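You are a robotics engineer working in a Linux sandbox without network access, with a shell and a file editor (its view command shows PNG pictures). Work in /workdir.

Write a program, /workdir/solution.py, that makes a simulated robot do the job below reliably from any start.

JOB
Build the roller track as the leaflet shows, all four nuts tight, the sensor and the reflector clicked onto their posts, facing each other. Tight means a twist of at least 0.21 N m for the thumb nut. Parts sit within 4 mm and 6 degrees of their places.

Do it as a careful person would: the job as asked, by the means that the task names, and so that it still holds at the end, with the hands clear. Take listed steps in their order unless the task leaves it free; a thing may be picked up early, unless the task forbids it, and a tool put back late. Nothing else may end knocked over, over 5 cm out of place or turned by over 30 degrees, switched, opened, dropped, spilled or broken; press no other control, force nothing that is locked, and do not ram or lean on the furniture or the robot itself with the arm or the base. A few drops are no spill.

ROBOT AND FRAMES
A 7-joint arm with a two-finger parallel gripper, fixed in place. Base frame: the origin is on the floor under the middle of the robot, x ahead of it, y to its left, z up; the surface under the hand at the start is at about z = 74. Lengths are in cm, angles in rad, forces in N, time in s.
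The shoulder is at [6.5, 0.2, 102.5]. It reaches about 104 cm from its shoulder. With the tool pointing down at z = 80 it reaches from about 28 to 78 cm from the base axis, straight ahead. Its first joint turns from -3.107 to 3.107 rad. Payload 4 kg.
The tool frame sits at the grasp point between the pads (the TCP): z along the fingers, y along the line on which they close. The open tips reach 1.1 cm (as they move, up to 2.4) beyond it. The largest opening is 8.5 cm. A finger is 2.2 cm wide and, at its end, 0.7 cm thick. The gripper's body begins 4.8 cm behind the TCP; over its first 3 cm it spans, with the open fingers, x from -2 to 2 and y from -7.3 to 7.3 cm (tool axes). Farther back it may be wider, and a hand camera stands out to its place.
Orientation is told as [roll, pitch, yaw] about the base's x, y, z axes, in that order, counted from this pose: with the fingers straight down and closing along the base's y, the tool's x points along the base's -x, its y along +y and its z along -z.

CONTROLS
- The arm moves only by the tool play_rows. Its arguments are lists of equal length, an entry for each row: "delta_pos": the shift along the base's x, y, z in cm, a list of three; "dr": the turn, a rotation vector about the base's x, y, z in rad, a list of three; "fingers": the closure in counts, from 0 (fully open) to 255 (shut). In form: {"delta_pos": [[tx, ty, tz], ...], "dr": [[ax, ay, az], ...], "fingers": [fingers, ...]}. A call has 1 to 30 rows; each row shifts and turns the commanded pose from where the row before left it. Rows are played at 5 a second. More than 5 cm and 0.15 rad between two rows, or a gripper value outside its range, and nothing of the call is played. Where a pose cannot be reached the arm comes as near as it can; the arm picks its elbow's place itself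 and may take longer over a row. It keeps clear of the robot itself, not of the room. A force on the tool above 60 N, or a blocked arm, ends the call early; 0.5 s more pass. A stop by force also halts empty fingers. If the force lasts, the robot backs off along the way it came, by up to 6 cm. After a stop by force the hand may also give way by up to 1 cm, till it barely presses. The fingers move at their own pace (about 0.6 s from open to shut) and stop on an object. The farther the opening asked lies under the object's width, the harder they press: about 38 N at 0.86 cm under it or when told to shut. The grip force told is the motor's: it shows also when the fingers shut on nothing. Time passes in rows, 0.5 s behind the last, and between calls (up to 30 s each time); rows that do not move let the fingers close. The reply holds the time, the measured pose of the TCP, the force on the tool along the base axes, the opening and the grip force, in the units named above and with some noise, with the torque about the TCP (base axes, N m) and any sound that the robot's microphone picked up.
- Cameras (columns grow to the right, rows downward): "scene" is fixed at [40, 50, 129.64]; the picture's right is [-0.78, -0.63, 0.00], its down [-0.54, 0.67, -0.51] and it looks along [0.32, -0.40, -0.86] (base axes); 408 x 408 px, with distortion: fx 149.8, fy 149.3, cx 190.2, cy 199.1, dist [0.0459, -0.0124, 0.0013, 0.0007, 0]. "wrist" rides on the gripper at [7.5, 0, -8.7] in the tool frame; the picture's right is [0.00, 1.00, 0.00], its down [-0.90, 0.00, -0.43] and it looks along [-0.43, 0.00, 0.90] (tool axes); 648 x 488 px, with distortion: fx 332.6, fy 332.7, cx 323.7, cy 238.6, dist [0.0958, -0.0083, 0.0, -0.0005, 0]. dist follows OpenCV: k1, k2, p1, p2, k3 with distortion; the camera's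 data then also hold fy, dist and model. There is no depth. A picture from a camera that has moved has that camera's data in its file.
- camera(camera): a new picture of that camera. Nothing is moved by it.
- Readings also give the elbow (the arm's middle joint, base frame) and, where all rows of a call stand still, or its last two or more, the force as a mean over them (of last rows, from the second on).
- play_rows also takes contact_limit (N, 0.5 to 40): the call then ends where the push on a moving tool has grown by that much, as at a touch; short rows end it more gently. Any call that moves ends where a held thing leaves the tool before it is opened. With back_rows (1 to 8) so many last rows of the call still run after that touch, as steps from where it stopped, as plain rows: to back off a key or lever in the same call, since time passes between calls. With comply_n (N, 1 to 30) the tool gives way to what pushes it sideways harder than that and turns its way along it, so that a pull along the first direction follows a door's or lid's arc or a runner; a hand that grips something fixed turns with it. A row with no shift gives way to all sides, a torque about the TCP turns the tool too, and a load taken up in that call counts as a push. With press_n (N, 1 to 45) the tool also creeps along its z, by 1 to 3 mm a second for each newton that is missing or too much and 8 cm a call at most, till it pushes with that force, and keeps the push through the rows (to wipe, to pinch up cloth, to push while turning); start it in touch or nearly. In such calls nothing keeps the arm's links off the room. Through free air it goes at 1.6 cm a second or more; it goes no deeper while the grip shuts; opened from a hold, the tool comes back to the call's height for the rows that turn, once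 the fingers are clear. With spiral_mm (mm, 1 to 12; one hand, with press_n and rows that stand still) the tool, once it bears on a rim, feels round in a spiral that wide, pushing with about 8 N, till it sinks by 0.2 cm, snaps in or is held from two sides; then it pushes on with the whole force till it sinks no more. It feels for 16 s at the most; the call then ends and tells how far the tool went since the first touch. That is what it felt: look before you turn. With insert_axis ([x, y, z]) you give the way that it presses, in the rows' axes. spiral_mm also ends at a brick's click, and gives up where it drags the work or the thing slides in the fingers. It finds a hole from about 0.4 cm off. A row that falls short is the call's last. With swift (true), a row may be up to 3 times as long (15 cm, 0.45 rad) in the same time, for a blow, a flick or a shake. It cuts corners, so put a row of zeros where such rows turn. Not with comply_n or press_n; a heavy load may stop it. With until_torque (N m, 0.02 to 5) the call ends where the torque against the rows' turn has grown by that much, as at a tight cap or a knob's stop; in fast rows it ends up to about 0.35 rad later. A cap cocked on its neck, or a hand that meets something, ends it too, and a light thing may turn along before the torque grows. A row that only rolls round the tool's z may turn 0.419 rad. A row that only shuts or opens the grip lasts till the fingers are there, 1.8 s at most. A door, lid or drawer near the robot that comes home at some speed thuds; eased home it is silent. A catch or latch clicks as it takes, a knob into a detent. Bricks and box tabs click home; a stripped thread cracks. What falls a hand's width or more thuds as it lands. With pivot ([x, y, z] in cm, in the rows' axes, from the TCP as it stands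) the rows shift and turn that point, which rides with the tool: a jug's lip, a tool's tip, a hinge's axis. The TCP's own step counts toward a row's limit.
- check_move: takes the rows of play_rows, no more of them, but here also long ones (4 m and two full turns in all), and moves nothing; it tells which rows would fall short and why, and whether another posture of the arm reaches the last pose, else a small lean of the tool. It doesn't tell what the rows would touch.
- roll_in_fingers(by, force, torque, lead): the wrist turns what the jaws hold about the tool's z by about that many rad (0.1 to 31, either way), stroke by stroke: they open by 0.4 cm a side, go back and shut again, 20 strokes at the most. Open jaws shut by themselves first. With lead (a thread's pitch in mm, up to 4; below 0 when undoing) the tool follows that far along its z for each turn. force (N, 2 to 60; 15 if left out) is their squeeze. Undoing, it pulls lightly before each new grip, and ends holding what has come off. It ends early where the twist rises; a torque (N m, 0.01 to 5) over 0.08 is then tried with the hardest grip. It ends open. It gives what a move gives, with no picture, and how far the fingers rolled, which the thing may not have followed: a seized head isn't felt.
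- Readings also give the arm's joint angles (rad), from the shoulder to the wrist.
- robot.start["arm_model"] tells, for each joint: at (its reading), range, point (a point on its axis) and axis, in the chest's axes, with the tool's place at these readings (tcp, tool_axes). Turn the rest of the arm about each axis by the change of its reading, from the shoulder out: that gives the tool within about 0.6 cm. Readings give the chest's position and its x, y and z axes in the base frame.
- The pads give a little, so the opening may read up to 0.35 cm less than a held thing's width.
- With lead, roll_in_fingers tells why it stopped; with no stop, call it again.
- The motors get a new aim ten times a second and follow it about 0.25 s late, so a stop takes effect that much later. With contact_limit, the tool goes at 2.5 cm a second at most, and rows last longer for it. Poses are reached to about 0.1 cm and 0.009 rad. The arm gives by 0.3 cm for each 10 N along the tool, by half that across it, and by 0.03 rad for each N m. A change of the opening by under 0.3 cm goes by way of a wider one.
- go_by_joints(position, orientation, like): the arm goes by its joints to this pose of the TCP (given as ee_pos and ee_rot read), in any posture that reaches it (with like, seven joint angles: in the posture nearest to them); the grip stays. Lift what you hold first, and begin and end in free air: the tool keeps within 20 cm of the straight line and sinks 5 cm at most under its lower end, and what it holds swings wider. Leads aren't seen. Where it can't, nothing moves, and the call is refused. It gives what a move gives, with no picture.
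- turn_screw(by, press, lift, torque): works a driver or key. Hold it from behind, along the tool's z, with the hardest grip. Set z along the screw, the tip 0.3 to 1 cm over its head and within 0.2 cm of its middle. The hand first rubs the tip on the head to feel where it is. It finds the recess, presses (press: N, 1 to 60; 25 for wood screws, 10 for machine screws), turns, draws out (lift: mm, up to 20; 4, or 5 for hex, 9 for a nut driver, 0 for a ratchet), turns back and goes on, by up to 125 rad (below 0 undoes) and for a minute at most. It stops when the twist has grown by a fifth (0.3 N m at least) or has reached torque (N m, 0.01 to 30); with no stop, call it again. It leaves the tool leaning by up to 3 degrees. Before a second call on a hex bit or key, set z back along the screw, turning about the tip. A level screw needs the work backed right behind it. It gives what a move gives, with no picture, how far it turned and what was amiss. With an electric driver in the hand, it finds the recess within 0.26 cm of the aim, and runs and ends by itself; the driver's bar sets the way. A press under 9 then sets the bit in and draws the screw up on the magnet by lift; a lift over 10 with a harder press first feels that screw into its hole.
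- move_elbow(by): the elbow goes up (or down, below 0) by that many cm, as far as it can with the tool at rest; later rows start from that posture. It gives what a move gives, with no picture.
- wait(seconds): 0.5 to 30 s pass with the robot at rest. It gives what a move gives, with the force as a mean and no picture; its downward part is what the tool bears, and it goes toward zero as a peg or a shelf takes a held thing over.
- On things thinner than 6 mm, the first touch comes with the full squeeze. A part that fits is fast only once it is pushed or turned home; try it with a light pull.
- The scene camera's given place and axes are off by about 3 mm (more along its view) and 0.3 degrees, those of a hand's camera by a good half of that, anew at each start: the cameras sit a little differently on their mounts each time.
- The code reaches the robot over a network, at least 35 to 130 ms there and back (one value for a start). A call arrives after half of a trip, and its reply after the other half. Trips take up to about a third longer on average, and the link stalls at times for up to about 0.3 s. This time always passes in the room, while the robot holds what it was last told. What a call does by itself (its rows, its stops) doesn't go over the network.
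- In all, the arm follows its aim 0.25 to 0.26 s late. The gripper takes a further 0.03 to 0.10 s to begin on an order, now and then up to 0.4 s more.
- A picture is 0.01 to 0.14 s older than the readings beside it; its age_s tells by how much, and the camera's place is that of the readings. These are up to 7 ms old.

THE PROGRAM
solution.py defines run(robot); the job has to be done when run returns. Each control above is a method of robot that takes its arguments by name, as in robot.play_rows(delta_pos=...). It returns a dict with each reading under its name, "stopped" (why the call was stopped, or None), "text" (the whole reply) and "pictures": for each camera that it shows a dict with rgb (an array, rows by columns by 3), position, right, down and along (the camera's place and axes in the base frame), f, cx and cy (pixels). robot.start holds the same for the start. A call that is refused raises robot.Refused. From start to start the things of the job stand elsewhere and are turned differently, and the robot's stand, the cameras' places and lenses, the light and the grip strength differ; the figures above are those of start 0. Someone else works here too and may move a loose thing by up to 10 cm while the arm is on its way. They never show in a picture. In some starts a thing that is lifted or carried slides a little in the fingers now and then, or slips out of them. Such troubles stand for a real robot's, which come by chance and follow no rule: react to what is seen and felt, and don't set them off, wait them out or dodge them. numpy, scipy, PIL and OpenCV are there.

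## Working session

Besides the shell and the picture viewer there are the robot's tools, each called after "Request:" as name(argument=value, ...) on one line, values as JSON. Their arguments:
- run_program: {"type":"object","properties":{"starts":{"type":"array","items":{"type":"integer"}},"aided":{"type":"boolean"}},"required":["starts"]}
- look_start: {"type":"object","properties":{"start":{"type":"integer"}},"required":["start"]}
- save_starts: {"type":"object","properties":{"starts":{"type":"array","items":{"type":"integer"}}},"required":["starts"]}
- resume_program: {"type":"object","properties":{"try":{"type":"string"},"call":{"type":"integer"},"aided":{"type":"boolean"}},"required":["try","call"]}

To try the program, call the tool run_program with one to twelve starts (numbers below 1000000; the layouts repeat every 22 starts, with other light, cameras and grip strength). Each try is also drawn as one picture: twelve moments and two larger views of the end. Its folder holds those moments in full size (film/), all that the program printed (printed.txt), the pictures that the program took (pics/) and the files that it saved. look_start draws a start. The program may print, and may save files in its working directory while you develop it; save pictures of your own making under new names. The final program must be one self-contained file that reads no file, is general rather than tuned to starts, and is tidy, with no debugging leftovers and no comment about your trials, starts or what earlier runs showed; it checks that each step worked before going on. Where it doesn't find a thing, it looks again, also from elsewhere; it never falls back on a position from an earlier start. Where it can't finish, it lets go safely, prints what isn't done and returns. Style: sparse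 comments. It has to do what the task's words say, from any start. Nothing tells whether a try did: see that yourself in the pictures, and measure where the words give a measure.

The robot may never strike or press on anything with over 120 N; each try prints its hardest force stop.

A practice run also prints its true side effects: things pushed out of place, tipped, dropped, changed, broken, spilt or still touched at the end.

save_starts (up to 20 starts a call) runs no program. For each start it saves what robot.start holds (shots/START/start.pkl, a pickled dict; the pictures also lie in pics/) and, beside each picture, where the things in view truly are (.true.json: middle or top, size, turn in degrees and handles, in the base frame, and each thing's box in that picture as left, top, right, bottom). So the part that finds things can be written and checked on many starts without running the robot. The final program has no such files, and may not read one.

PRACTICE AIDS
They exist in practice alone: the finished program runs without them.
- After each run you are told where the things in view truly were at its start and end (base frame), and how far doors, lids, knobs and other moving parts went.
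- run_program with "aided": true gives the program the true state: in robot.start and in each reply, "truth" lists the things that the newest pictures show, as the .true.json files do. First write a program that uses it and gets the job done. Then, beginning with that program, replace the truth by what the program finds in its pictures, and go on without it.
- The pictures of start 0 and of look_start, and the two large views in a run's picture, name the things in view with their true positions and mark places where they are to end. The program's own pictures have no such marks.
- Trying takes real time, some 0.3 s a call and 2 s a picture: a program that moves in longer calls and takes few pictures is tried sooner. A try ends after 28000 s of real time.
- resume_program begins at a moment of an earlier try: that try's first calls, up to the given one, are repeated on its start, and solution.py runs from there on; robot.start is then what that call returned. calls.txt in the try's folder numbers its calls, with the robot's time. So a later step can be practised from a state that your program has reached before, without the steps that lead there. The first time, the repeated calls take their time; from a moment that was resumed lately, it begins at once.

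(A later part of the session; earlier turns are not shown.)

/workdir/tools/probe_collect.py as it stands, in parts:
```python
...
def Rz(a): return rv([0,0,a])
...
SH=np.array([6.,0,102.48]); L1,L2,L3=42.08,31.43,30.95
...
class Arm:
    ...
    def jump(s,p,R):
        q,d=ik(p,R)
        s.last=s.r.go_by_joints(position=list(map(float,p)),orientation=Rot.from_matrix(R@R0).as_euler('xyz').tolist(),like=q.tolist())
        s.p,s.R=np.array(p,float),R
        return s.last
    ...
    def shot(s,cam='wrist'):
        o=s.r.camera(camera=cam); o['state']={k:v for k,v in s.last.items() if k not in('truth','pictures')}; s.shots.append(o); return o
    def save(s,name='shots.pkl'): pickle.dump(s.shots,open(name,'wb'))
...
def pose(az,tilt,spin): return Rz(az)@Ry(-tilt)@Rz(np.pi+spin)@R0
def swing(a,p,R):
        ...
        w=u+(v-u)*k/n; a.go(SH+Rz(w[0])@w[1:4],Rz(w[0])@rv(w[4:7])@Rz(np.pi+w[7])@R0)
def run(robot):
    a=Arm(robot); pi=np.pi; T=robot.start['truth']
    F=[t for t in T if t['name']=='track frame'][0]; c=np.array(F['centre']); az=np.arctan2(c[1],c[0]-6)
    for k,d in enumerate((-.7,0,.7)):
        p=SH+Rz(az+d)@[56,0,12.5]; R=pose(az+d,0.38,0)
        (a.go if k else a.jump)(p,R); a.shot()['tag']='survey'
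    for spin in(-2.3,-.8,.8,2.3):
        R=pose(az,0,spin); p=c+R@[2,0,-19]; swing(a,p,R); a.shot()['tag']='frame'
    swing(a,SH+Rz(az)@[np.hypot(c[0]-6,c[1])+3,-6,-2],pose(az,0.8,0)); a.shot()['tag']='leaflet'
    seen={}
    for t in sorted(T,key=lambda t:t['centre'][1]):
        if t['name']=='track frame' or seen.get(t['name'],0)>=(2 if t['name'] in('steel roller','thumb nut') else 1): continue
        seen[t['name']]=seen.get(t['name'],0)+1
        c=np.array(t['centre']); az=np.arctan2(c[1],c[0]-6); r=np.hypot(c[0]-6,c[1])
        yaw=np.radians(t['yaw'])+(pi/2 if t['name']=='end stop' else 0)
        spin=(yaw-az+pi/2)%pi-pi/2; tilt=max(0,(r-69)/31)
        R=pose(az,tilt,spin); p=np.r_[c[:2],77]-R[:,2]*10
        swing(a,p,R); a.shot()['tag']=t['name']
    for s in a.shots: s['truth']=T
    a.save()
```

View /workdir/view/a.png

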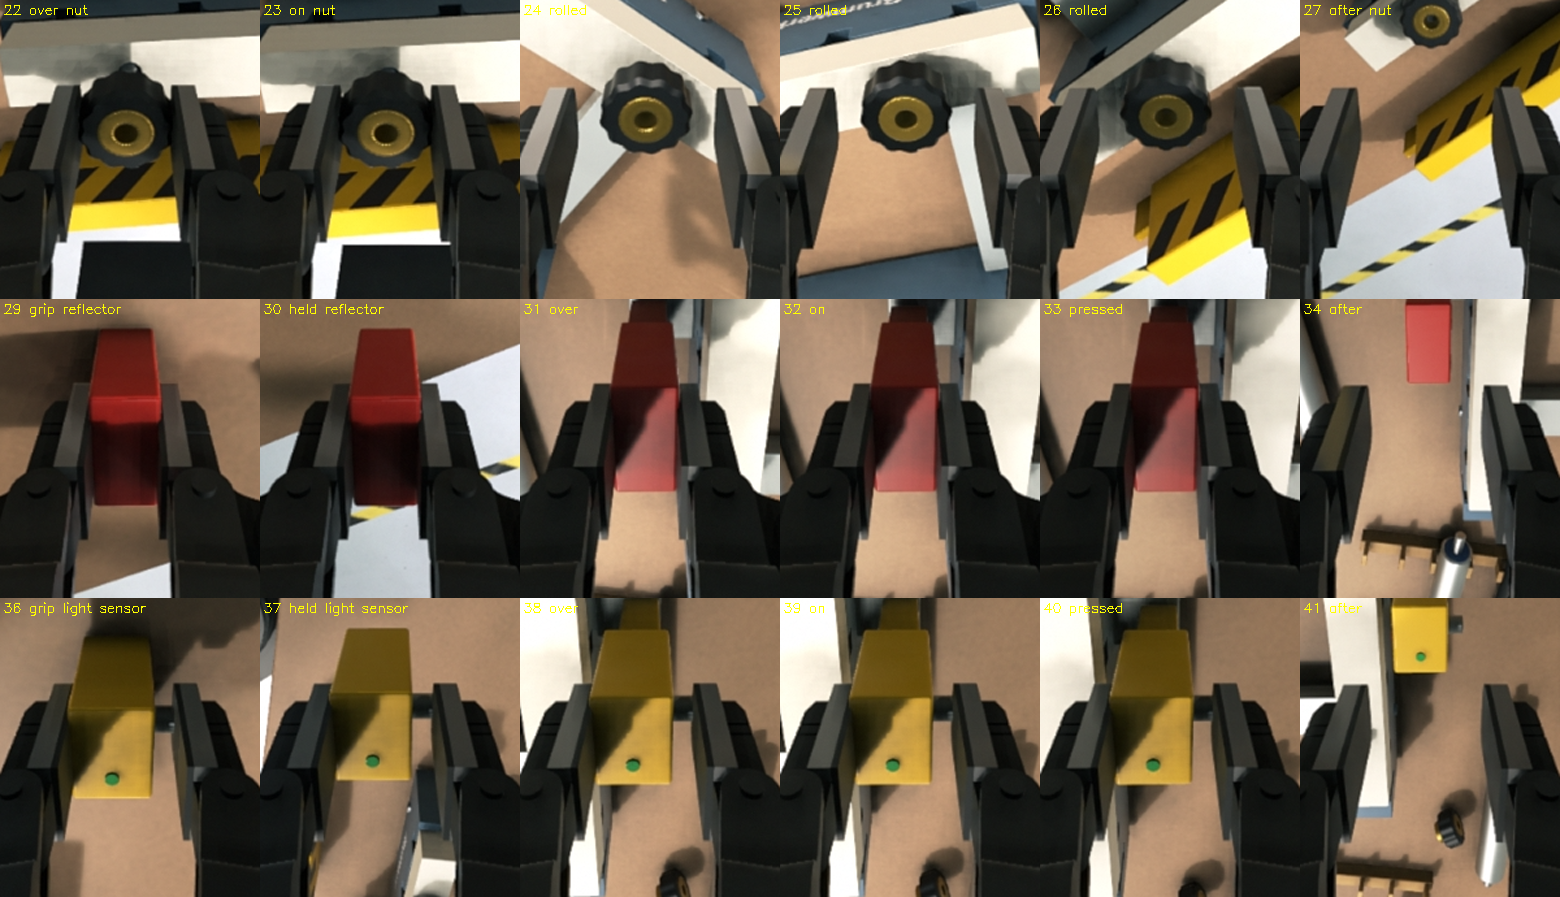

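```bash
cd /workdir && cp solution.py tools/probe_mech2.py
python3 - <<'E'
s=open('tools/probe_collect.py').read()
s=s[:s.index('def run(robot):')]
s+='''
def run(robot):
    a=Arm(robot); pi=np.pi; T=robot.start['truth']
    F=[t for t in T if t['name']=='track frame'][0]; c=np.array(F['centre']); az=np.arctan2(c[1],c[0]-6)
    for k,(d,r) in enumerate(((-.8,33),(0,33),(.8,33),(.9,65),(.3,65),(-.3,65),(-.9,65))):
        p=SH+Rz(az+d)@[r,0,10.5]; R=pose(az+d,0.44,0)
        swing(a,p,R) if k else a.jump(p,R); a.shot()['tag']='survey'
    for spin in(-2.3,-.8,.8,2.3):
        R=pose(az,0,spin); p=c+R@[2,0,-19]; swing(a,p,R); a.shot()['tag']='frame'
    swing(a,SH+Rz(az)@[np.hypot(c[0]-6,c[1])+3,-6,-2],pose(az,0.8,0)); a.shot()['tag']='leaflet'
    for s in a.shots: s['truth0']=T
    a.save()
'''
open('solution.py','w').write(s)
E
df -h /workdir | tail -1; python3 -c "
import pickle
for k in (0,1,10,13):
    s=pickle.load(open(f'/workdir/shots/{k}/start.pkl','rb')); print(s['chest position'],s['chest axes'][0], s['arm_model'] if k==0 else '', {a:b for a,b in s['pictures']['wrist'].items() if a!='rgb'} if k==0 else '')"
```

```text
/dev/vda        252G  1.9G   80G   3% /
[0.0, -0.0, 102.49] [1.0, -0.0002, 0.0] {'at': [2.03209, -0.65432, 1.38056, 1.65056, 0.64176, 1.62193, 2.47994], 'range': [[-3.05433, 3.05433], [-2.19911, 2.19911], [-3.05433, 3.05433], [0.03491, 2.53073], [-3.05433, 3.05433], [-2.04204, 2.04204], [-3.05433, 3.05433]], 'point': [[6.0, 0.0, -12.84], [6.48, 0.24, 0.0], [12.75, -10.94, 16.69], [18.12, -22.02, 33.77], [34.22, -8.85, 35.22], [42.56, -2.34, 35.77], [42.56, -2.32, 19.02]], 'axis': [[0.0, 0.0, 1.0], [-0.8955, -0.4451, 0.0], [-0.2709, 0.545, -0.7935], [-0.5162, 0.6135, 0.5976], [-0.7883, -0.6131, -0.0516], [-0.6139, 0.7894, -0.0002], [-0.0005, -0.0001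, 1.0]], 'slides': [False, False, False, False, False, False, False], 'tcp': [42.57, -2.32, 4.82], 'tool_axes': [[-1.0, 0.0007, -0.0005], [0.0007, 1.0, 0.0001], [0.0005, 0.0001, -1.0]]} {'position': array([ 35.04,  -2.3 , 115.95]), 'right': array([2.e-04, 1.e+00, 3.e-04]), 'down': array([ 9.029e-01, -3.000e-04,  4.298e-01]), 'along': array([ 4.298e-01,  2.000e-04, -9.029e-01]), 'f': 332.6, 'cx': 323.7, 'cy': 238.6, 'fy': 332.7, 'dist': array([ 0.0958, -0.0083,  0.    , -0.0005,  0.    ]), 'model': 'radial', 'age_s': 0.083}
[0.02, 0.01, 102.46] [1.0, -0.0002, 0.0]  
[-0.02, -0.0, 102.48] [1.0, 0.0002, 0.0]  
[0.01, 0.01, 102.48] [1.0, -0.0002, 0.0]  
```

Request:
run_program(starts=[0,1,2,3,4,5,6,7,8,9,10], aided=true)

```text
start 0: the program crashed; ended at 0 s after 1 calls; force stops 0; side effects: none; picture: runs/011_start0/film.png
truly, at the start (base frame, cm): track frame middle [51.1, 6.2, 78.4], turned -87.0 degrees; steel roller middle [30.8, -4.7, 75.2], turned -78.0 degrees; steel roller middle [40.9, -24.6, 76.4], turned -97.0 degrees; steel roller middle [51.9, -25.9, 76.4], turned -97.0 degrees; steel roller middle [62.0, -34.2, 76.3], turned 85.0 degrees; brake roller middle [46.4, -25.2, 76.4], turned -97.0 degrees; steel roller middle [70.2, -12.4, 75.2], turned -91.0 degrees; guide rail middle [49.5, 29.4, 75.1], turned 0.0 degrees; guide rail middle [59.2, 39.0, 75.1], turned -5.0 degrees; end stop middle [32.3, 17.2, 76.7], turned 6.0 degrees; thumb nut middle [56.8, 46.7, 74.9], turned 158.0 degrees; thumb nut middle [45.1, 54.0, 74.9], turned -35.0 degrees; thumb nut middle [64.9, 45.4, 74.9], turned -116.0 degrees; thumb nut middle [73.9, 31.2, 74.9], turned 51.0 degrees; light sensor middle [34.3, 38.0, 76.1], turned -78.0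 degrees; reflector middle [37.5, 47.5, 76.1], turned 155.0 degrees
truly, at the end (base frame, cm): track frame middle [51.1, 6.2, 78.4], turned -87.0 degrees; steel roller middle [30.8, -4.7, 75.2], turned -78.0 degrees; steel roller middle [40.9, -24.6, 76.4], turned -97.0 degrees; steel roller middle [51.9, -25.9, 76.4], turned -97.0 degrees; steel roller middle [62.0, -34.2, 76.3], turned 85.0 degrees; brake roller middle [46.4, -25.2, 76.4], turned -97.0 degrees; steel roller middle [70.2, -12.4, 75.2], turned -91.0 degrees; guide rail middle [49.5, 29.4, 75.1], turned 0.0 degrees; guide rail middle [59.2, 39.0, 75.1], turned -5.0 degrees; end stop middle [32.3, 17.2, 76.7], turned 6.0 degrees; thumb nut middle [56.8, 46.7, 74.9], turned 158.0 degrees; thumb nut middle [45.1, 54.0, 74.9], turned -35.0 degrees; thumb nut middle [64.9, 45.4, 74.9], turned -116.0 degrees; thumb nut middle [73.9, 31.2, 74.9], turned 51.0 degrees; light sensor middle [34.3, 38.0, 76.1], turned -78.0 degrees; reflector middle [37.5, 47.5, 76.1], turned 155.0 degrees
Traceback (most recent call last):
  File "solution.py", line 69, in run
    swing(a,p,R) if k else a.jump(p,R); a.shot()['tag']='survey'
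                           ~~~~~~^^^^^
  File "solution.py", line 26, in jump
    s.last=s.r.go_by_joints(position=list(map(float,p)),orientation=Rot.from_matrix(R@R0).as_euler('xyz').tolist(),like=q.tolist())
           ~~~~~~~~~~~~~~~~^^^^^^^^^^^^^^^^^^^^^^^^^^^^^^^^^^^^^^^^^^^^^^^^^^^^^^^^^^^^^^^^^^^^^^^^^^^^^^^^^^^^^^^^^^^^^^^^^^^^^^^^
Refused: it found no way there; nothing moved

start 1: the program crashed; ended at 0 s after 1 calls; force stops 0; side effects: none; picture: runs/011_start1/film.png
truly, at the start (base frame, cm): track frame middle [55.5, 17.1, 78.4], turned -91.0 degrees; steel roller middle [34.5, -11.1, 75.2], turned -81.0 degrees; steel roller middle [44.7, -15.2, 76.4], turned -76.0 degrees; steel roller middle [55.4, -12.6, 76.4], turned -76.0 degrees; steel roller middle [60.8, -11.2, 76.4], turned -76.0 degrees; brake roller middle [50.1, -13.9, 76.4], turned -76.0 degrees; steel roller middle [72.3, -9.7, 75.2], turned -166.0 degrees; guide rail middle [53.1, 41.1, 75.1], turned 12.0 degrees; guide rail middle [62.1, 49.8, 75.1], turned -7.0 degrees; end stop middle [37.6, 23.5, 76.7], turned 9.0 degrees; thumb nut middle [44.3, 55.9, 74.9], turned -88.0 degrees; thumb nut middle [75.5, 39.2, 74.9], turned 108.0 degrees; thumb nut middle [73.2, 28.2, 74.9], turned 47.0 degrees; thumb nut middle [61.3, 72.6, 74.9], turned 80.0 degrees; light sensor middle [65.9, 59.2, 76.1], turned -41.0 degrees; reflector middle [43.6, 60.9, 76.1], turned 177.0 degrees
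truly, at the end (base frame, cm): track frame middle [55.5, 17.1, 78.4], turned -91.0 degrees; steel roller middle [34.5, -11.1, 75.2], turned -81.0 degrees; steel roller middle [44.7, -15.2, 76.4], turned -76.0 degrees; steel roller middle [55.4, -12.6, 76.4], turned -76.0 degrees; steel roller middle [60.8, -11.2, 76.4], turned -76.0 degrees; brake roller middle [50.1, -13.9, 76.4], turned -76.0 degrees; steel roller middle [72.3, -9.7, 75.2], turned -166.0 degrees; guide rail middle [53.1, 41.1, 75.1], turned 12.0 degrees; guide rail middle [62.1, 49.8, 75.1], turned -7.0 degrees; end stop middle [37.6, 23.5, 76.7], turned 9.0 degrees; thumb nut middle [44.3, 55.9, 74.9], turned -88.0 degrees; thumb nut middle [75.5, 39.2, 74.9], turned 108.0 degrees; thumb nut middle [73.2, 28.2, 74.9], turned 47.0 degrees; thumb nut middle [61.3, 72.6, 74.9], turned 80.0 degrees; light sensor middle [65.9, 59.2, 76.1], turned -41.0 degrees; reflector middle [43.6, 60.9, 76.1], turned 177.0 degrees
Traceback (most recent call last):
  File "solution.py", line 69, in run
    swing(a,p,R) if k else a.jump(p,R); a.shot()['tag']='survey'
                           ~~~~~~^^^^^
  File "solution.py", line 26, in jump
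    s.last=s.r.go_by_joints(position=list(map(float,p)),orientation=Rot.from_matrix(R@R0).as_euler('xyz').tolist(),like=q.tolist())
           ~~~~~~~~~~~~~~~~^^^^^^^^^^^^^^^^^^^^^^^^^^^^^^^^^^^^^^^^^^^^^^^^^^^^^^^^^^^^^^^^^^^^^^^^^^^^^^^^^^^^^^^^^^^^^^^^^^^^^^^^
Refused: it found no way there; nothing moved

start 2: the program crashed; ended at 0 s after 1 calls; force stops 0; side effects: none; picture: runs/011_start2/film.png
truly, at the start (base frame, cm): track frame middle [57.6, 0.9, 78.4], turned -93.0 degrees; steel roller middle [32.4, -22.6, 75.2], turned 89.0 degrees; steel roller middle [41.6, -31.1, 76.4], turned -101.0 degrees; steel roller middle [52.4, -33.2, 76.4], turned -101.0 degrees; steel roller middle [57.8, -34.3, 76.4], turned -101.0 degrees; brake roller middle [47.0, -32.2, 76.4], turned -101.0 degrees; steel roller middle [72.0, -38.6, 75.2], turned -155.0 degrees; guide rail middle [45.4, 23.2, 75.1], turned 7.0 degrees; guide rail middle [50.7, 30.1, 75.1], turned -1.0 degrees; end stop middle [34.3, 2.4, 76.7], turned 18.0 degrees; thumb nut middle [51.9, 39.6, 74.9], turned 170.0 degrees; thumb nut middle [68.0, 37.9, 74.9], turned 107.0 degrees; thumb nut middle [32.0, 34.3, 74.9], turned 120.0 degrees; thumb nut middle [34.6, 47.0, 74.9], turned 179.0 degrees; light sensor middle [35.1, 40.7, 76.1], turned 142.0 degrees; reflector middle [61.3, 54.5, 76.1], turned -86.0 degrees
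truly, at the end (base frame, cm): track frame middle [57.6, 0.9, 78.4], turned -93.0 degrees; steel roller middle [32.4, -22.6, 75.2], turned 89.0 degrees; steel roller middle [41.6, -31.1, 76.4], turned -101.0 degrees; steel roller middle [52.4, -33.2, 76.4], turned -101.0 degrees; steel roller middle [57.8, -34.3, 76.4], turned -101.0 degrees; brake roller middle [47.0, -32.2, 76.4], turned -101.0 degrees; steel roller middle [72.0, -38.6, 75.2], turned -155.0 degrees; guide rail middle [45.4, 23.2, 75.1], turned 7.0 degrees; guide rail middle [50.7, 30.1, 75.1], turned -1.0 degrees; end stop middle [34.3, 2.4, 76.7], turned 18.0 degrees; thumb nut middle [51.9, 39.6, 74.9], turned 170.0 degrees; thumb nut middle [68.0, 37.9, 74.9], turned 107.0 degrees; thumb nut middle [32.0, 34.3, 74.9], turned 120.0 degrees; thumb nut middle [34.6, 47.0, 74.9], turned 179.0 degrees; light sensor middle [35.1, 40.7, 76.1], turned 142.0 degrees; reflector middle [61.3, 54.5, 76.1], turned -86.0 degrees
Traceback (most recent call last):
  File "solution.py", line 69, in run
    swing(a,p,R) if k else a.jump(p,R); a.shot()['tag']='survey'
                           ~~~~~~^^^^^
  File "solution.py", line 26, in jump
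    s.last=s.r.go_by_joints(position=list(map(float,p)),orientation=Rot.from_matrix(R@R0).as_euler('xyz').tolist(),like=q.tolist())
           ~~~~~~~~~~~~~~~~^^^^^^^^^^^^^^^^^^^^^^^^^^^^^^^^^^^^^^^^^^^^^^^^^^^^^^^^^^^^^^^^^^^^^^^^^^^^^^^^^^^^^^^^^^^^^^^^^^^^^^^^
Refused: it found no way there; nothing moved

start 3: the program crashed; ended at 0 s after 1 calls; force stops 0; side effects: none; picture: runs/011_start3/film.png
truly, at the start (base frame, cm): track frame middle [64.0, 5.7, 78.4], turned 85.0 degrees; steel roller middle [51.8, -24.5, 76.4], turned -96.0 degrees; steel roller middle [57.3, -25.1, 76.4], turned -96.0 degrees; steel roller middle [68.2, -26.3, 76.4], turned -96.0 degrees; steel roller middle [73.7, -26.9, 76.4], turned -96.0 degrees; brake roller middle [62.7, -25.7, 76.4], turned -96.0 degrees; steel roller middle [85.8, -30.1, 75.2], turned 52.0 degrees; guide rail middle [59.3, 27.0, 75.1], turned -1.0 degrees; guide rail middle [66.1, 37.4, 75.1], turned 6.0 degrees; end stop middle [44.3, 5.3, 76.7], turned -5.0 degrees; thumb nut middle [74.7, 50.0, 74.9], turned -146.0 degrees; thumb nut middle [47.5, 32.0, 74.9], turned -80.0 degrees; thumb nut middle [42.5, 35.9, 74.9], turned -18.0 degrees; thumb nut middle [58.1, 55.7, 74.9], turned 13.0 degrees; light sensor middle [46.5, 45.4, 76.1], turned 92.0 degrees; reflector middle [61.0, 46.6, 76.1], turned -33.0 degrees
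truly, at the end (base frame, cm): track frame middle [64.0, 5.7, 78.4], turned 85.0 degrees; steel roller middle [51.8, -24.5, 76.4], turned -96.0 degrees; steel roller middle [57.3, -25.1, 76.4], turned -96.0 degrees; steel roller middle [68.2, -26.3, 76.4], turned -96.0 degrees; steel roller middle [73.7, -26.9, 76.4], turned -96.0 degrees; brake roller middle [62.7, -25.7, 76.4], turned -96.0 degrees; steel roller middle [85.8, -30.1, 75.2], turned 52.0 degrees; guide rail middle [59.3, 27.0, 75.1], turned -1.0 degrees; guide rail middle [66.1, 37.4, 75.1], turned 6.0 degrees; end stop middle [44.3, 5.3, 76.7], turned -5.0 degrees; thumb nut middle [74.7, 50.0, 74.9], turned -146.0 degrees; thumb nut middle [47.5, 32.0, 74.9], turned -80.0 degrees; thumb nut middle [42.5, 35.9, 74.9], turned -18.0 degrees; thumb nut middle [58.1, 55.7, 74.9], turned 13.0 degrees; light sensor middle [46.5, 45.4, 76.1], turned 92.0 degrees; reflector middle [61.0, 46.6, 76.1], turned -33.0 degrees
Traceback (most recent call last):
  File "solution.py", line 69, in run
    swing(a,p,R) if k else a.jump(p,R); a.shot()['tag']='survey'
                           ~~~~~~^^^^^
  File "solution.py", line 26, in jump
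    s.last=s.r.go_by_joints(position=list(map(float,p)),orientation=Rot.from_matrix(R@R0).as_euler('xyz').tolist(),like=q.tolist())
           ~~~~~~~~~~~~~~~~^^^^^^^^^^^^^^^^^^^^^^^^^^^^^^^^^^^^^^^^^^^^^^^^^^^^^^^^^^^^^^^^^^^^^^^^^^^^^^^^^^^^^^^^^^^^^^^^^^^^^^^^
Refused: it found no way there; nothing moved

start 4: the program crashed; ended at 0 s after 1 calls; force stops 0; side effects: none; picture: runs/011_start4/film.png
truly, at the start (base frame, cm): track frame middle [66.4, -1.0, 78.4], turned 93.0 degrees; steel roller middle [42.4, -32.4, 75.2], turned 91.0 degrees; steel roller middle [51.5, -32.4, 76.4], turned -91.0 degrees; steel roller middle [62.5, -32.6, 76.4], turned -91.0 degrees; steel roller middle [68.0, -32.7, 76.4], turned -91.0 degrees; brake roller middle [57.0, -32.5, 76.4], turned -91.0 degrees; steel roller middle [82.1, -32.5, 75.2], turned -77.0 degrees; guide rail middle [57.5, 25.2, 75.1], turned -5.0 degrees; guide rail middle [58.1, 47.5, 75.1], turned 81.0 degrees; end stop middle [47.7, -9.9, 76.7], turned -3.0 degrees; thumb nut middle [48.0, 16.5, 74.9], turned -150.0 degrees; thumb nut middle [79.1, 26.2, 74.9], turned 174.0 degrees; thumb nut middle [69.7, 30.6, 74.9], turned 0.0 degrees; thumb nut middle [67.3, 36.1, 74.9], turned -148.0 degrees; light sensor middle [68.1, 50.2, 76.1], turned 41.0 degrees; reflector middle [41.4, 46.2, 76.1], turned 162.0 degrees
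truly, at the end (base frame, cm): track frame middle [66.4, -1.0, 78.4], turned 93.0 degrees; steel roller middle [42.4, -32.4, 75.2], turned 91.0 degrees; steel roller middle [51.5, -32.4, 76.4], turned -91.0 degrees; steel roller middle [62.5, -32.6, 76.4], turned -91.0 degrees; steel roller middle [68.0, -32.7, 76.4], turned -91.0 degrees; brake roller middle [57.0, -32.5, 76.4], turned -91.0 degrees; steel roller middle [82.1, -32.5, 75.2], turned -77.0 degrees; guide rail middle [57.5, 25.2, 75.1], turned -5.0 degrees; guide rail middle [58.1, 47.5, 75.1], turned 81.0 degrees; end stop middle [47.7, -9.9, 76.7], turned -3.0 degrees; thumb nut middle [48.0, 16.5, 74.9], turned -150.0 degrees; thumb nut middle [79.1, 26.2, 74.9], turned 174.0 degrees; thumb nut middle [69.7, 30.6, 74.9], turned 0.0 degrees; thumb nut middle [67.3, 36.1, 74.9], turned -148.0 degrees; light sensor middle [68.1, 50.2, 76.1], turned 41.0 degrees; reflector middle [41.4, 46.2, 76.1], turned 162.0 degrees
Traceback (most recent call last):
  File "solution.py", line 69, in run
    swing(a,p,R) if k else a.jump(p,R); a.shot()['tag']='survey'
                           ~~~~~~^^^^^
  File "solution.py", line 26, in jump
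    s.last=s.r.go_by_joints(position=list(map(float,p)),orientation=Rot.from_matrix(R@R0).as_euler('xyz').tolist(),like=q.tolist())
           ~~~~~~~~~~~~~~~~^^^^^^^^^^^^^^^^^^^^^^^^^^^^^^^^^^^^^^^^^^^^^^^^^^^^^^^^^^^^^^^^^^^^^^^^^^^^^^^^^^^^^^^^^^^^^^^^^^^^^^^^
Refused: it found no way there; nothing moved

start 5: the program crashed; ended at 0 s after 1 calls; force stops 0; side effects: none; picture: runs/011_start5/film.png
truly, at the start (base frame, cm): track frame middle [67.8, 1.9, 78.4], turned -91.0 degrees; steel roller middle [45.3, -15.1, 75.2], turned 92.0 degrees; steel roller middle [56.9, -25.5, 76.4], turned -93.0 degrees; steel roller middle [67.9, -26.1, 76.4], turned -93.0 degrees; steel roller middle [72.8, -36.1, 76.0], turned 87.0 degrees; brake roller middle [62.4, -25.8, 76.4], turned -93.0 degrees; steel roller middle [78.9, -26.7, 76.4], turned -93.0 degrees; guide rail middle [56.0, 23.2, 75.1], turned 5.0 degrees; guide rail middle [59.9, 28.3, 75.1], turned 0.0 degrees; end stop middle [45.3, 5.3, 76.7], turned 24.0 degrees; thumb nut middle [49.7, 43.4, 74.9], turned -144.0 degrees; thumb nut middle [47.1, 37.5, 74.9], turned 139.0 degrees; thumb nut middle [64.5, 34.9, 74.9], turned -65.0 degrees; thumb nut middle [78.7, 29.6, 74.9], turned 85.0 degrees; light sensor middle [76.0, 23.2, 76.1], turned -127.0 degrees; reflector middle [50.0, 52.8, 76.1], turned 131.0 degrees
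truly, at the end (base frame, cm): track frame middle [67.8, 1.9, 78.4], turned -91.0 degrees; steel roller middle [45.3, -15.1, 75.2], turned 92.0 degrees; steel roller middle [56.9, -25.5, 76.4], turned -93.0 degrees; steel roller middle [67.9, -26.1, 76.4], turned -93.0 degrees; steel roller middle [72.8, -36.1, 76.0], turned 87.0 degrees; brake roller middle [62.4, -25.8, 76.4], turned -93.0 degrees; steel roller middle [78.9, -26.7, 76.4], turned -93.0 degrees; guide rail middle [56.0, 23.2, 75.1], turned 5.0 degrees; guide rail middle [59.9, 28.3, 75.1], turned 0.0 degrees; end stop middle [45.3, 5.3, 76.7], turned 24.0 degrees; thumb nut middle [49.7, 43.4, 74.9], turned -144.0 degrees; thumb nut middle [47.1, 37.5, 74.9], turned 139.0 degrees; thumb nut middle [64.5, 34.9, 74.9], turned -65.0 degrees; thumb nut middle [78.7, 29.6, 74.9], turned 85.0 degrees; light sensor middle [76.0, 23.2, 76.1], turned -127.0 degrees; reflector middle [50.0, 52.8, 76.1], turned 131.0 degrees
Traceback (most recent call last):
  File "solution.py", line 69, in run
    swing(a,p,R) if k else a.jump(p,R); a.shot()['tag']='survey'
                           ~~~~~~^^^^^
  File "solution.py", line 26, in jump
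    s.last=s.r.go_by_joints(position=list(map(float,p)),orientation=Rot.from_matrix(R@R0).as_euler('xyz').tolist(),like=q.tolist())
           ~~~~~~~~~~~~~~~~^^^^^^^^^^^^^^^^^^^^^^^^^^^^^^^^^^^^^^^^^^^^^^^^^^^^^^^^^^^^^^^^^^^^^^^^^^^^^^^^^^^^^^^^^^^^^^^^^^^^^^^^
Refused: it found no way there; nothing moved

start 6: the program crashed; ended at 0 s after 1 calls; force stops 0; side effects: none; picture: runs/011_start6/film.png
truly, at the start (base frame, cm): track frame middle [53.7, -8.2, 78.4], turned -91.0 degrees; steel roller middle [47.3, -29.4, 75.2], turned 179.0 degrees; steel roller middle [40.2, -43.0, 76.4], turned -102.0 degrees; steel roller middle [67.6, -50.3, 75.2], turned 89.0 degrees; steel roller middle [55.0, -53.3, 76.3], turned -101.0 degrees; brake roller middle [45.6, -44.1, 76.4], turned -102.0 degrees; steel roller middle [61.7, -47.4, 76.4], turned -102.0 degrees; guide rail middle [55.3, 12.9, 75.1], turned -7.0 degrees; guide rail middle [58.0, 20.2, 75.1], turned -5.0 degrees; end stop middle [33.8, -1.6, 76.7], turned -26.0 degrees; thumb nut middle [44.8, 36.5, 74.9], turned -100.0 degrees; thumb nut middle [37.6, 17.1, 74.9], turned 12.0 degrees; thumb nut middle [39.5, 34.2, 74.9], turned -59.0 degrees; thumb nut middle [52.8, 27.7, 74.9], turned 18.0 degrees; light sensor middle [55.9, 33.0, 76.1], turned -166.0 degrees; reflector middle [66.1, 35.3, 76.1], turned -91.0 degrees
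truly, at the end (base frame, cm): track frame middle [53.7, -8.2, 78.4], turned -91.0 degrees; steel roller middle [47.3, -29.4, 75.2], turned 179.0 degrees; steel roller middle [40.2, -43.0, 76.4], turned -102.0 degrees; steel roller middle [67.6, -50.3, 75.2], turned 89.0 degrees; steel roller middle [55.0, -53.3, 76.3], turned -101.0 degrees; brake roller middle [45.6, -44.1, 76.4], turned -102.0 degrees; steel roller middle [61.7, -47.4, 76.4], turned -102.0 degrees; guide rail middle [55.3, 12.9, 75.1], turned -7.0 degrees; guide rail middle [58.0, 20.2, 75.1], turned -5.0 degrees; end stop middle [33.8, -1.6, 76.7], turned -26.0 degrees; thumb nut middle [44.8, 36.5, 74.9], turned -100.0 degrees; thumb nut middle [37.6, 17.1, 74.9], turned 12.0 degrees; thumb nut middle [39.5, 34.2, 74.9], turned -59.0 degrees; thumb nut middle [52.8, 27.7, 74.9], turned 18.0 degrees; light sensor middle [55.9, 33.0, 76.1], turned -166.0 degrees; reflector middle [66.1, 35.3, 76.1], turned -91.0 degrees
Traceback (most recent call last):
  File "solution.py", line 69, in run
    swing(a,p,R) if k else a.jump(p,R); a.shot()['tag']='survey'
                           ~~~~~~^^^^^
  File "solution.py", line 26, in jump
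    s.last=s.r.go_by_joints(position=list(map(float,p)),orientation=Rot.from_matrix(R@R0).as_euler('xyz').tolist(),like=q.tolist())
           ~~~~~~~~~~~~~~~~^^^^^^^^^^^^^^^^^^^^^^^^^^^^^^^^^^^^^^^^^^^^^^^^^^^^^^^^^^^^^^^^^^^^^^^^^^^^^^^^^^^^^^^^^^^^^^^^^^^^^^^^
Refused: it found no way there; nothing moved

start 7: the program ran to its end; ended at 46 s after 30 calls; force stops 0; side effects: none; picture: runs/011_start7/film.png
truly, at the start (base frame, cm): track frame middle [53.7, 11.8, 78.4], turned -96.0 degrees; steel roller middle [39.4, -17.3, 76.4], turned -87.0 degrees; steel roller middle [45.0, -21.4, 76.4], turned -88.0 degrees; steel roller middle [56.0, -20.9, 76.4], turned -88.0 degrees; steel roller middle [61.7, -27.1, 76.3], turned -90.0 degrees; brake roller middle [50.5, -21.1, 76.4], turned -88.0 degrees; steel roller middle [74.6, -24.0, 75.2], turned -135.0 degrees; guide rail middle [51.9, 33.1, 75.1], turned 0.0 degrees; guide rail middle [62.0, 43.2, 75.1], turned 2.0 degrees; end stop middle [33.8, 12.2, 76.7], turned 12.0 degrees; thumb nut middle [58.8, 57.2, 74.9], turned -8.0 degrees; thumb nut middle [43.4, 41.5, 74.9], turned -58.0 degrees; thumb nut middle [44.7, 62.6, 74.9], turned -58.0 degrees; thumb nut middle [33.5, 32.5, 74.9], turned -91.0 degrees; light sensor middle [46.1, 68.4, 76.1], turned -179.0 degrees; reflector middle [41.9, 55.2, 76.1], turned 146.0 degrees
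truly, at the end (base frame, cm): track frame middle [53.7, 11.8, 78.4], turned -96.0 degrees; steel roller middle [39.4, -17.3, 76.4], turned -87.0 degrees; steel roller middle [45.0, -21.4, 76.4], turned -88.0 degrees; steel roller middle [56.0, -20.9, 76.4], turned -88.0 degrees; steel roller middle [61.7, -27.1, 76.3], turned -90.0 degrees; brake roller middle [50.5, -21.1, 76.4], turned -88.0 degrees; steel roller middle [74.6, -24.0, 75.2], turned -135.0 degrees; guide rail middle [51.9, 33.1, 75.1], turned 0.0 degrees; guide rail middle [62.0, 43.2, 75.1], turned 2.0 degrees; end stop middle [33.8, 12.2, 76.7], turned 12.0 degrees; thumb nut middle [58.8, 57.2, 74.9], turned -8.0 degrees; thumb nut middle [43.4, 41.5, 74.9], turned -58.0 degrees; thumb nut middle [44.7, 62.6, 74.9], turned -58.0 degrees; thumb nut middle [33.5, 32.5, 74.9], turned -91.0 degrees; light sensor middle [46.1, 68.4, 76.1], turned -179.0 degrees; reflector middle [41.9, 55.2, 76.1], turned 146.0 degrees

start 8: the program ran to its end; ended at 47 s after 31 calls; force stops 0; side effects: none; picture: runs/011_start8/film.png
truly, at the start (base frame, cm): track frame middle [58.5, 20.0, 78.4], turned -90.0 degrees; steel roller middle [34.5, -19.7, 75.2], turned 94.0 degrees; steel roller middle [43.8, -12.5, 76.4], turned -91.0 degrees; steel roller middle [54.8, -12.7, 76.4], turned -91.0 degrees; steel roller middle [60.3, -12.8, 76.4], turned -91.0 degrees; brake roller middle [49.3, -12.6, 76.4], turned -91.0 degrees; steel roller middle [75.3, 3.4, 75.2], turned -88.0 degrees; guide rail middle [56.8, 40.6, 75.1], turned -2.0 degrees; guide rail middle [71.5, 55.4, 75.1], turned -18.0 degrees; end stop middle [41.9, 18.4, 76.7], turned -174.0 degrees; thumb nut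 middle [39.6, 46.2, 74.9], turned -87.0 degrees; thumb nut middle [59.4, 69.2, 74.9], turned 88.0 degrees; thumb nut middle [44.5, 48.5, 74.9], turned -46.0 degrees; thumb nut middle [48.3, 72.0, 74.9], turned -98.0 degrees; light sensor middle [48.3, 55.9, 76.1], turned 12.0 degrees; reflector middle [39.7, 61.6, 76.1], turned 157.0 degrees
truly, at the end (base frame, cm): track frame middle [58.5, 20.0, 78.4], turned -90.0 degrees; steel roller middle [34.5, -19.7, 75.2], turned 94.0 degrees; steel roller middle [43.8, -12.5, 76.4], turned -91.0 degrees; steel roller middle [54.8, -12.7, 76.4], turned -91.0 degrees; steel roller middle [60.3, -12.8, 76.4], turned -91.0 degrees; brake roller middle [49.3, -12.6, 76.4], turned -91.0 degrees; steel roller middle [75.3, 3.4, 75.2], turned -88.0 degrees; guide rail middle [56.8, 40.6, 75.1], turned -2.0 degrees; guide rail middle [71.5, 55.4, 75.1], turned -18.0 degrees; end stop middle [41.9, 18.4, 76.7], turned -174.0 degrees; thumb nut middle [39.6, 46.2, 74.9], turned -87.0 degrees; thumb nut middle [59.4, 69.2, 74.9], turned 88.0 degrees; thumb nut middle [44.5, 48.5, 74.9], turned -46.0 degrees; thumb nut middle [48.3, 72.0, 74.9], turned -98.0 degrees; light sensor middle [48.3, 55.9, 76.1], turned 12.0 degrees; reflector middle [39.7, 61.6, 76.1], turned 157.0 degrees

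start 9: the program crashed; ended at 0 s after 1 calls; force stops 0; side effects: none; picture: runs/011_start9/film.png
truly, at the start (base frame, cm): track frame middle [50.3, 3.5, 78.4], turned -89.0 degrees; steel roller middle [37.0, -26.2, 76.4], turned -103.0 degrees; steel roller middle [42.3, -27.5, 76.4], turned -103.0 degrees; steel roller middle [53.1, -30.0, 76.4], turned -103.0 degrees; steel roller middle [58.4, -31.2, 76.4], turned -103.0 degrees; brake roller middle [31.3, -22.0, 75.2], turned -85.0 degrees; steel roller middle [68.3, -37.7, 75.2], turned -149.0 degrees; guide rail middle [29.8, 15.8, 75.1], turned 92.0 degrees; guide rail middle [48.9, 58.6, 75.1], turned -87.0 degrees; end stop middle [34.2, 11.0, 76.7], turned 0.0 degrees; thumb nut middle [40.5, 46.6, 74.9], turned 29.0 degrees; thumb nut middle [67.4, 15.7, 74.9], turned 1.0 degrees; thumb nut middle [43.8, 24.2, 74.9], turned 70.0 degrees; thumb nut middle [65.3, 32.1, 74.9], turned -48.0 degrees; light sensor middle [52.3, 40.0, 76.1], turned 73.0 degrees; reflector middle [38.3, 33.0, 76.1], turned 113.0 degrees
truly, at the end (base frame, cm): track frame middle [50.3, 3.5, 78.4], turned -89.0 degrees; steel roller middle [37.0, -26.2, 76.4], turned -103.0 degrees; steel roller middle [42.3, -27.5, 76.4], turned -103.0 degrees; steel roller middle [53.1, -30.0, 76.4], turned -103.0 degrees; steel roller middle [58.4, -31.2, 76.4], turned -103.0 degrees; brake roller middle [31.3, -22.0, 75.2], turned -85.0 degrees; steel roller middle [68.3, -37.7, 75.2], turned -149.0 degrees; guide rail middle [29.8, 15.8, 75.1], turned 92.0 degrees; guide rail middle [48.9, 58.6, 75.1], turned -87.0 degrees; end stop middle [34.2, 11.0, 76.7], turned 0.0 degrees; thumb nut middle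 [40.5, 46.6, 74.9], turned 29.0 degrees; thumb nut middle [67.4, 15.7, 74.9], turned 1.0 degrees; thumb nut middle [43.8, 24.2, 74.9], turned 70.0 degrees; thumb nut middle [65.3, 32.1, 74.9], turned -48.0 degrees; light sensor middle [52.3, 40.0, 76.1], turned 73.0 degrees; reflector middle [38.3, 33.0, 76.1], turned 113.0 degrees
Traceback (most recent call last):
  File "solution.py", line 69, in run
    swing(a,p,R) if k else a.jump(p,R); a.shot()['tag']='survey'
                           ~~~~~~^^^^^
  File "solution.py", line 26, in jump
    s.last=s.r.go_by_joints(position=list(map(float,p)),orientation=Rot.from_matrix(R@R0).as_euler('xyz').tolist(),like=q.tolist())
           ~~~~~~~~~~~~~~~~^^^^^^^^^^^^^^^^^^^^^^^^^^^^^^^^^^^^^^^^^^^^^^^^^^^^^^^^^^^^^^^^^^^^^^^^^^^^^^^^^^^^^^^^^^^^^^^^^^^^^^^^
Refused: it found no way there; nothing moved

start 10: the program ran to its end; ended at 41 s after 31 calls; force stops 0; side effects: none; picture: runs/011_start10/film.png
truly, at the start (base frame, cm): track frame middle [30.5, -49.6, 78.4], turned -132.0 degrees; steel roller middle [-5.0, -56.9, 76.4], turned -132.0 degrees; steel roller middle [-0.9, -60.5, 76.4], turned -132.0 degrees; steel roller middle [7.3, -67.9, 76.4], turned -132.0 degrees; steel roller middle [11.4, -71.5, 76.4], turned -132.0 degrees; brake roller middle [3.2, -64.2, 76.4], turned -132.0 degrees; steel roller middle [20.8, -80.6, 75.2], turned -101.0 degrees; guide rail middle [43.4, -32.5, 75.1], turned -41.0 degrees; guide rail middle [50.5, -21.0, 75.1], turned -48.0 degrees; end stop middle [15.4, -36.0, 76.7], turned 149.0 degrees; thumb nut middle [61.8, -14.3, 74.9], turned 7.0 degrees; thumb nut middle [38.6, -5.8, 74.9], turned 109.0 degrees; thumb nut middle [54.1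, 4.2, 74.9], turned -6.0 degrees; thumb nut middle [50.9, -29.3, 74.9], turned 13.0 degrees; light sensor middle [54.9, -5.2, 76.1], turned 142.0 degrees; reflector middle [68.6, -20.1, 76.1], turned -1.0 degrees
truly, at the end (base frame, cm): track frame middle [30.5, -49.6, 78.4], turned -132.0 degrees; steel roller middle [-5.0, -56.9, 76.4], turned -132.0 degrees; steel roller middle [-0.9, -60.5, 76.4], turned -132.0 degrees; steel roller middle [7.3, -67.9, 76.4], turned -132.0 degrees; steel roller middle [11.4, -71.5, 76.4], turned -132.0 degrees; brake roller middle [3.2, -64.2, 76.4], turned -132.0 degrees; steel roller middle [20.8, -80.6, 75.2], turned -101.0 degrees; guide rail middle [43.4, -32.5, 75.1], turned -41.0 degrees; guide rail middle [50.5, -21.0, 75.1], turned -48.0 degrees; end stop middle [15.4, -36.0, 76.7], turned 149.0 degrees; thumb nut middle [61.8, -14.3, 74.9], turned 7.0 degrees; thumb nut middle [38.6, -5.8, 74.9], turned 109.0 degrees; thumb nut middle [54.1, 4.2, 74.9], turned -6.0 degrees; thumb nut middle [50.9, -29.3, 74.9], turned 13.0 degrees; light sensor middle [54.9, -5.2, 76.1], turned 142.0 degrees; reflector middle [68.6, -20.1, 76.1], turned -1.0 degrees
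```

```bash
cd /workdir && python3 - <<'E'
s=open('solution.py').read()
s=s.replace("""    for k,(d,r) in enumerate(((-.8,33),(0,33),(.8,33),(.9,65),(.3,65),(-.3,65),(-.9,65))):""","""    a0=np.arctan2(a.p[1],a.p[0]-6)
    for r,z,d in((52,10,0),(56,12,-.5),(56,12,.5),(45,0,0),(60,20,0)):
        try: a.jump(SH+Rz(a0+d)@[r,0,z],pose(a0+d,.38,0)); break
        except robot.Refused: print('refused',r,z,d)
    for k,(d,r) in enumerate(((-.8,33),(0,33),(.8,33),(.9,65),(.3,65),(-.3,65),(-.9,65))):""").replace("swing(a,p,R) if k else a.jump(p,R);","swing(a,p,R);")
open('solution.py','w').write(s)
E
```

```text
(no output)
```

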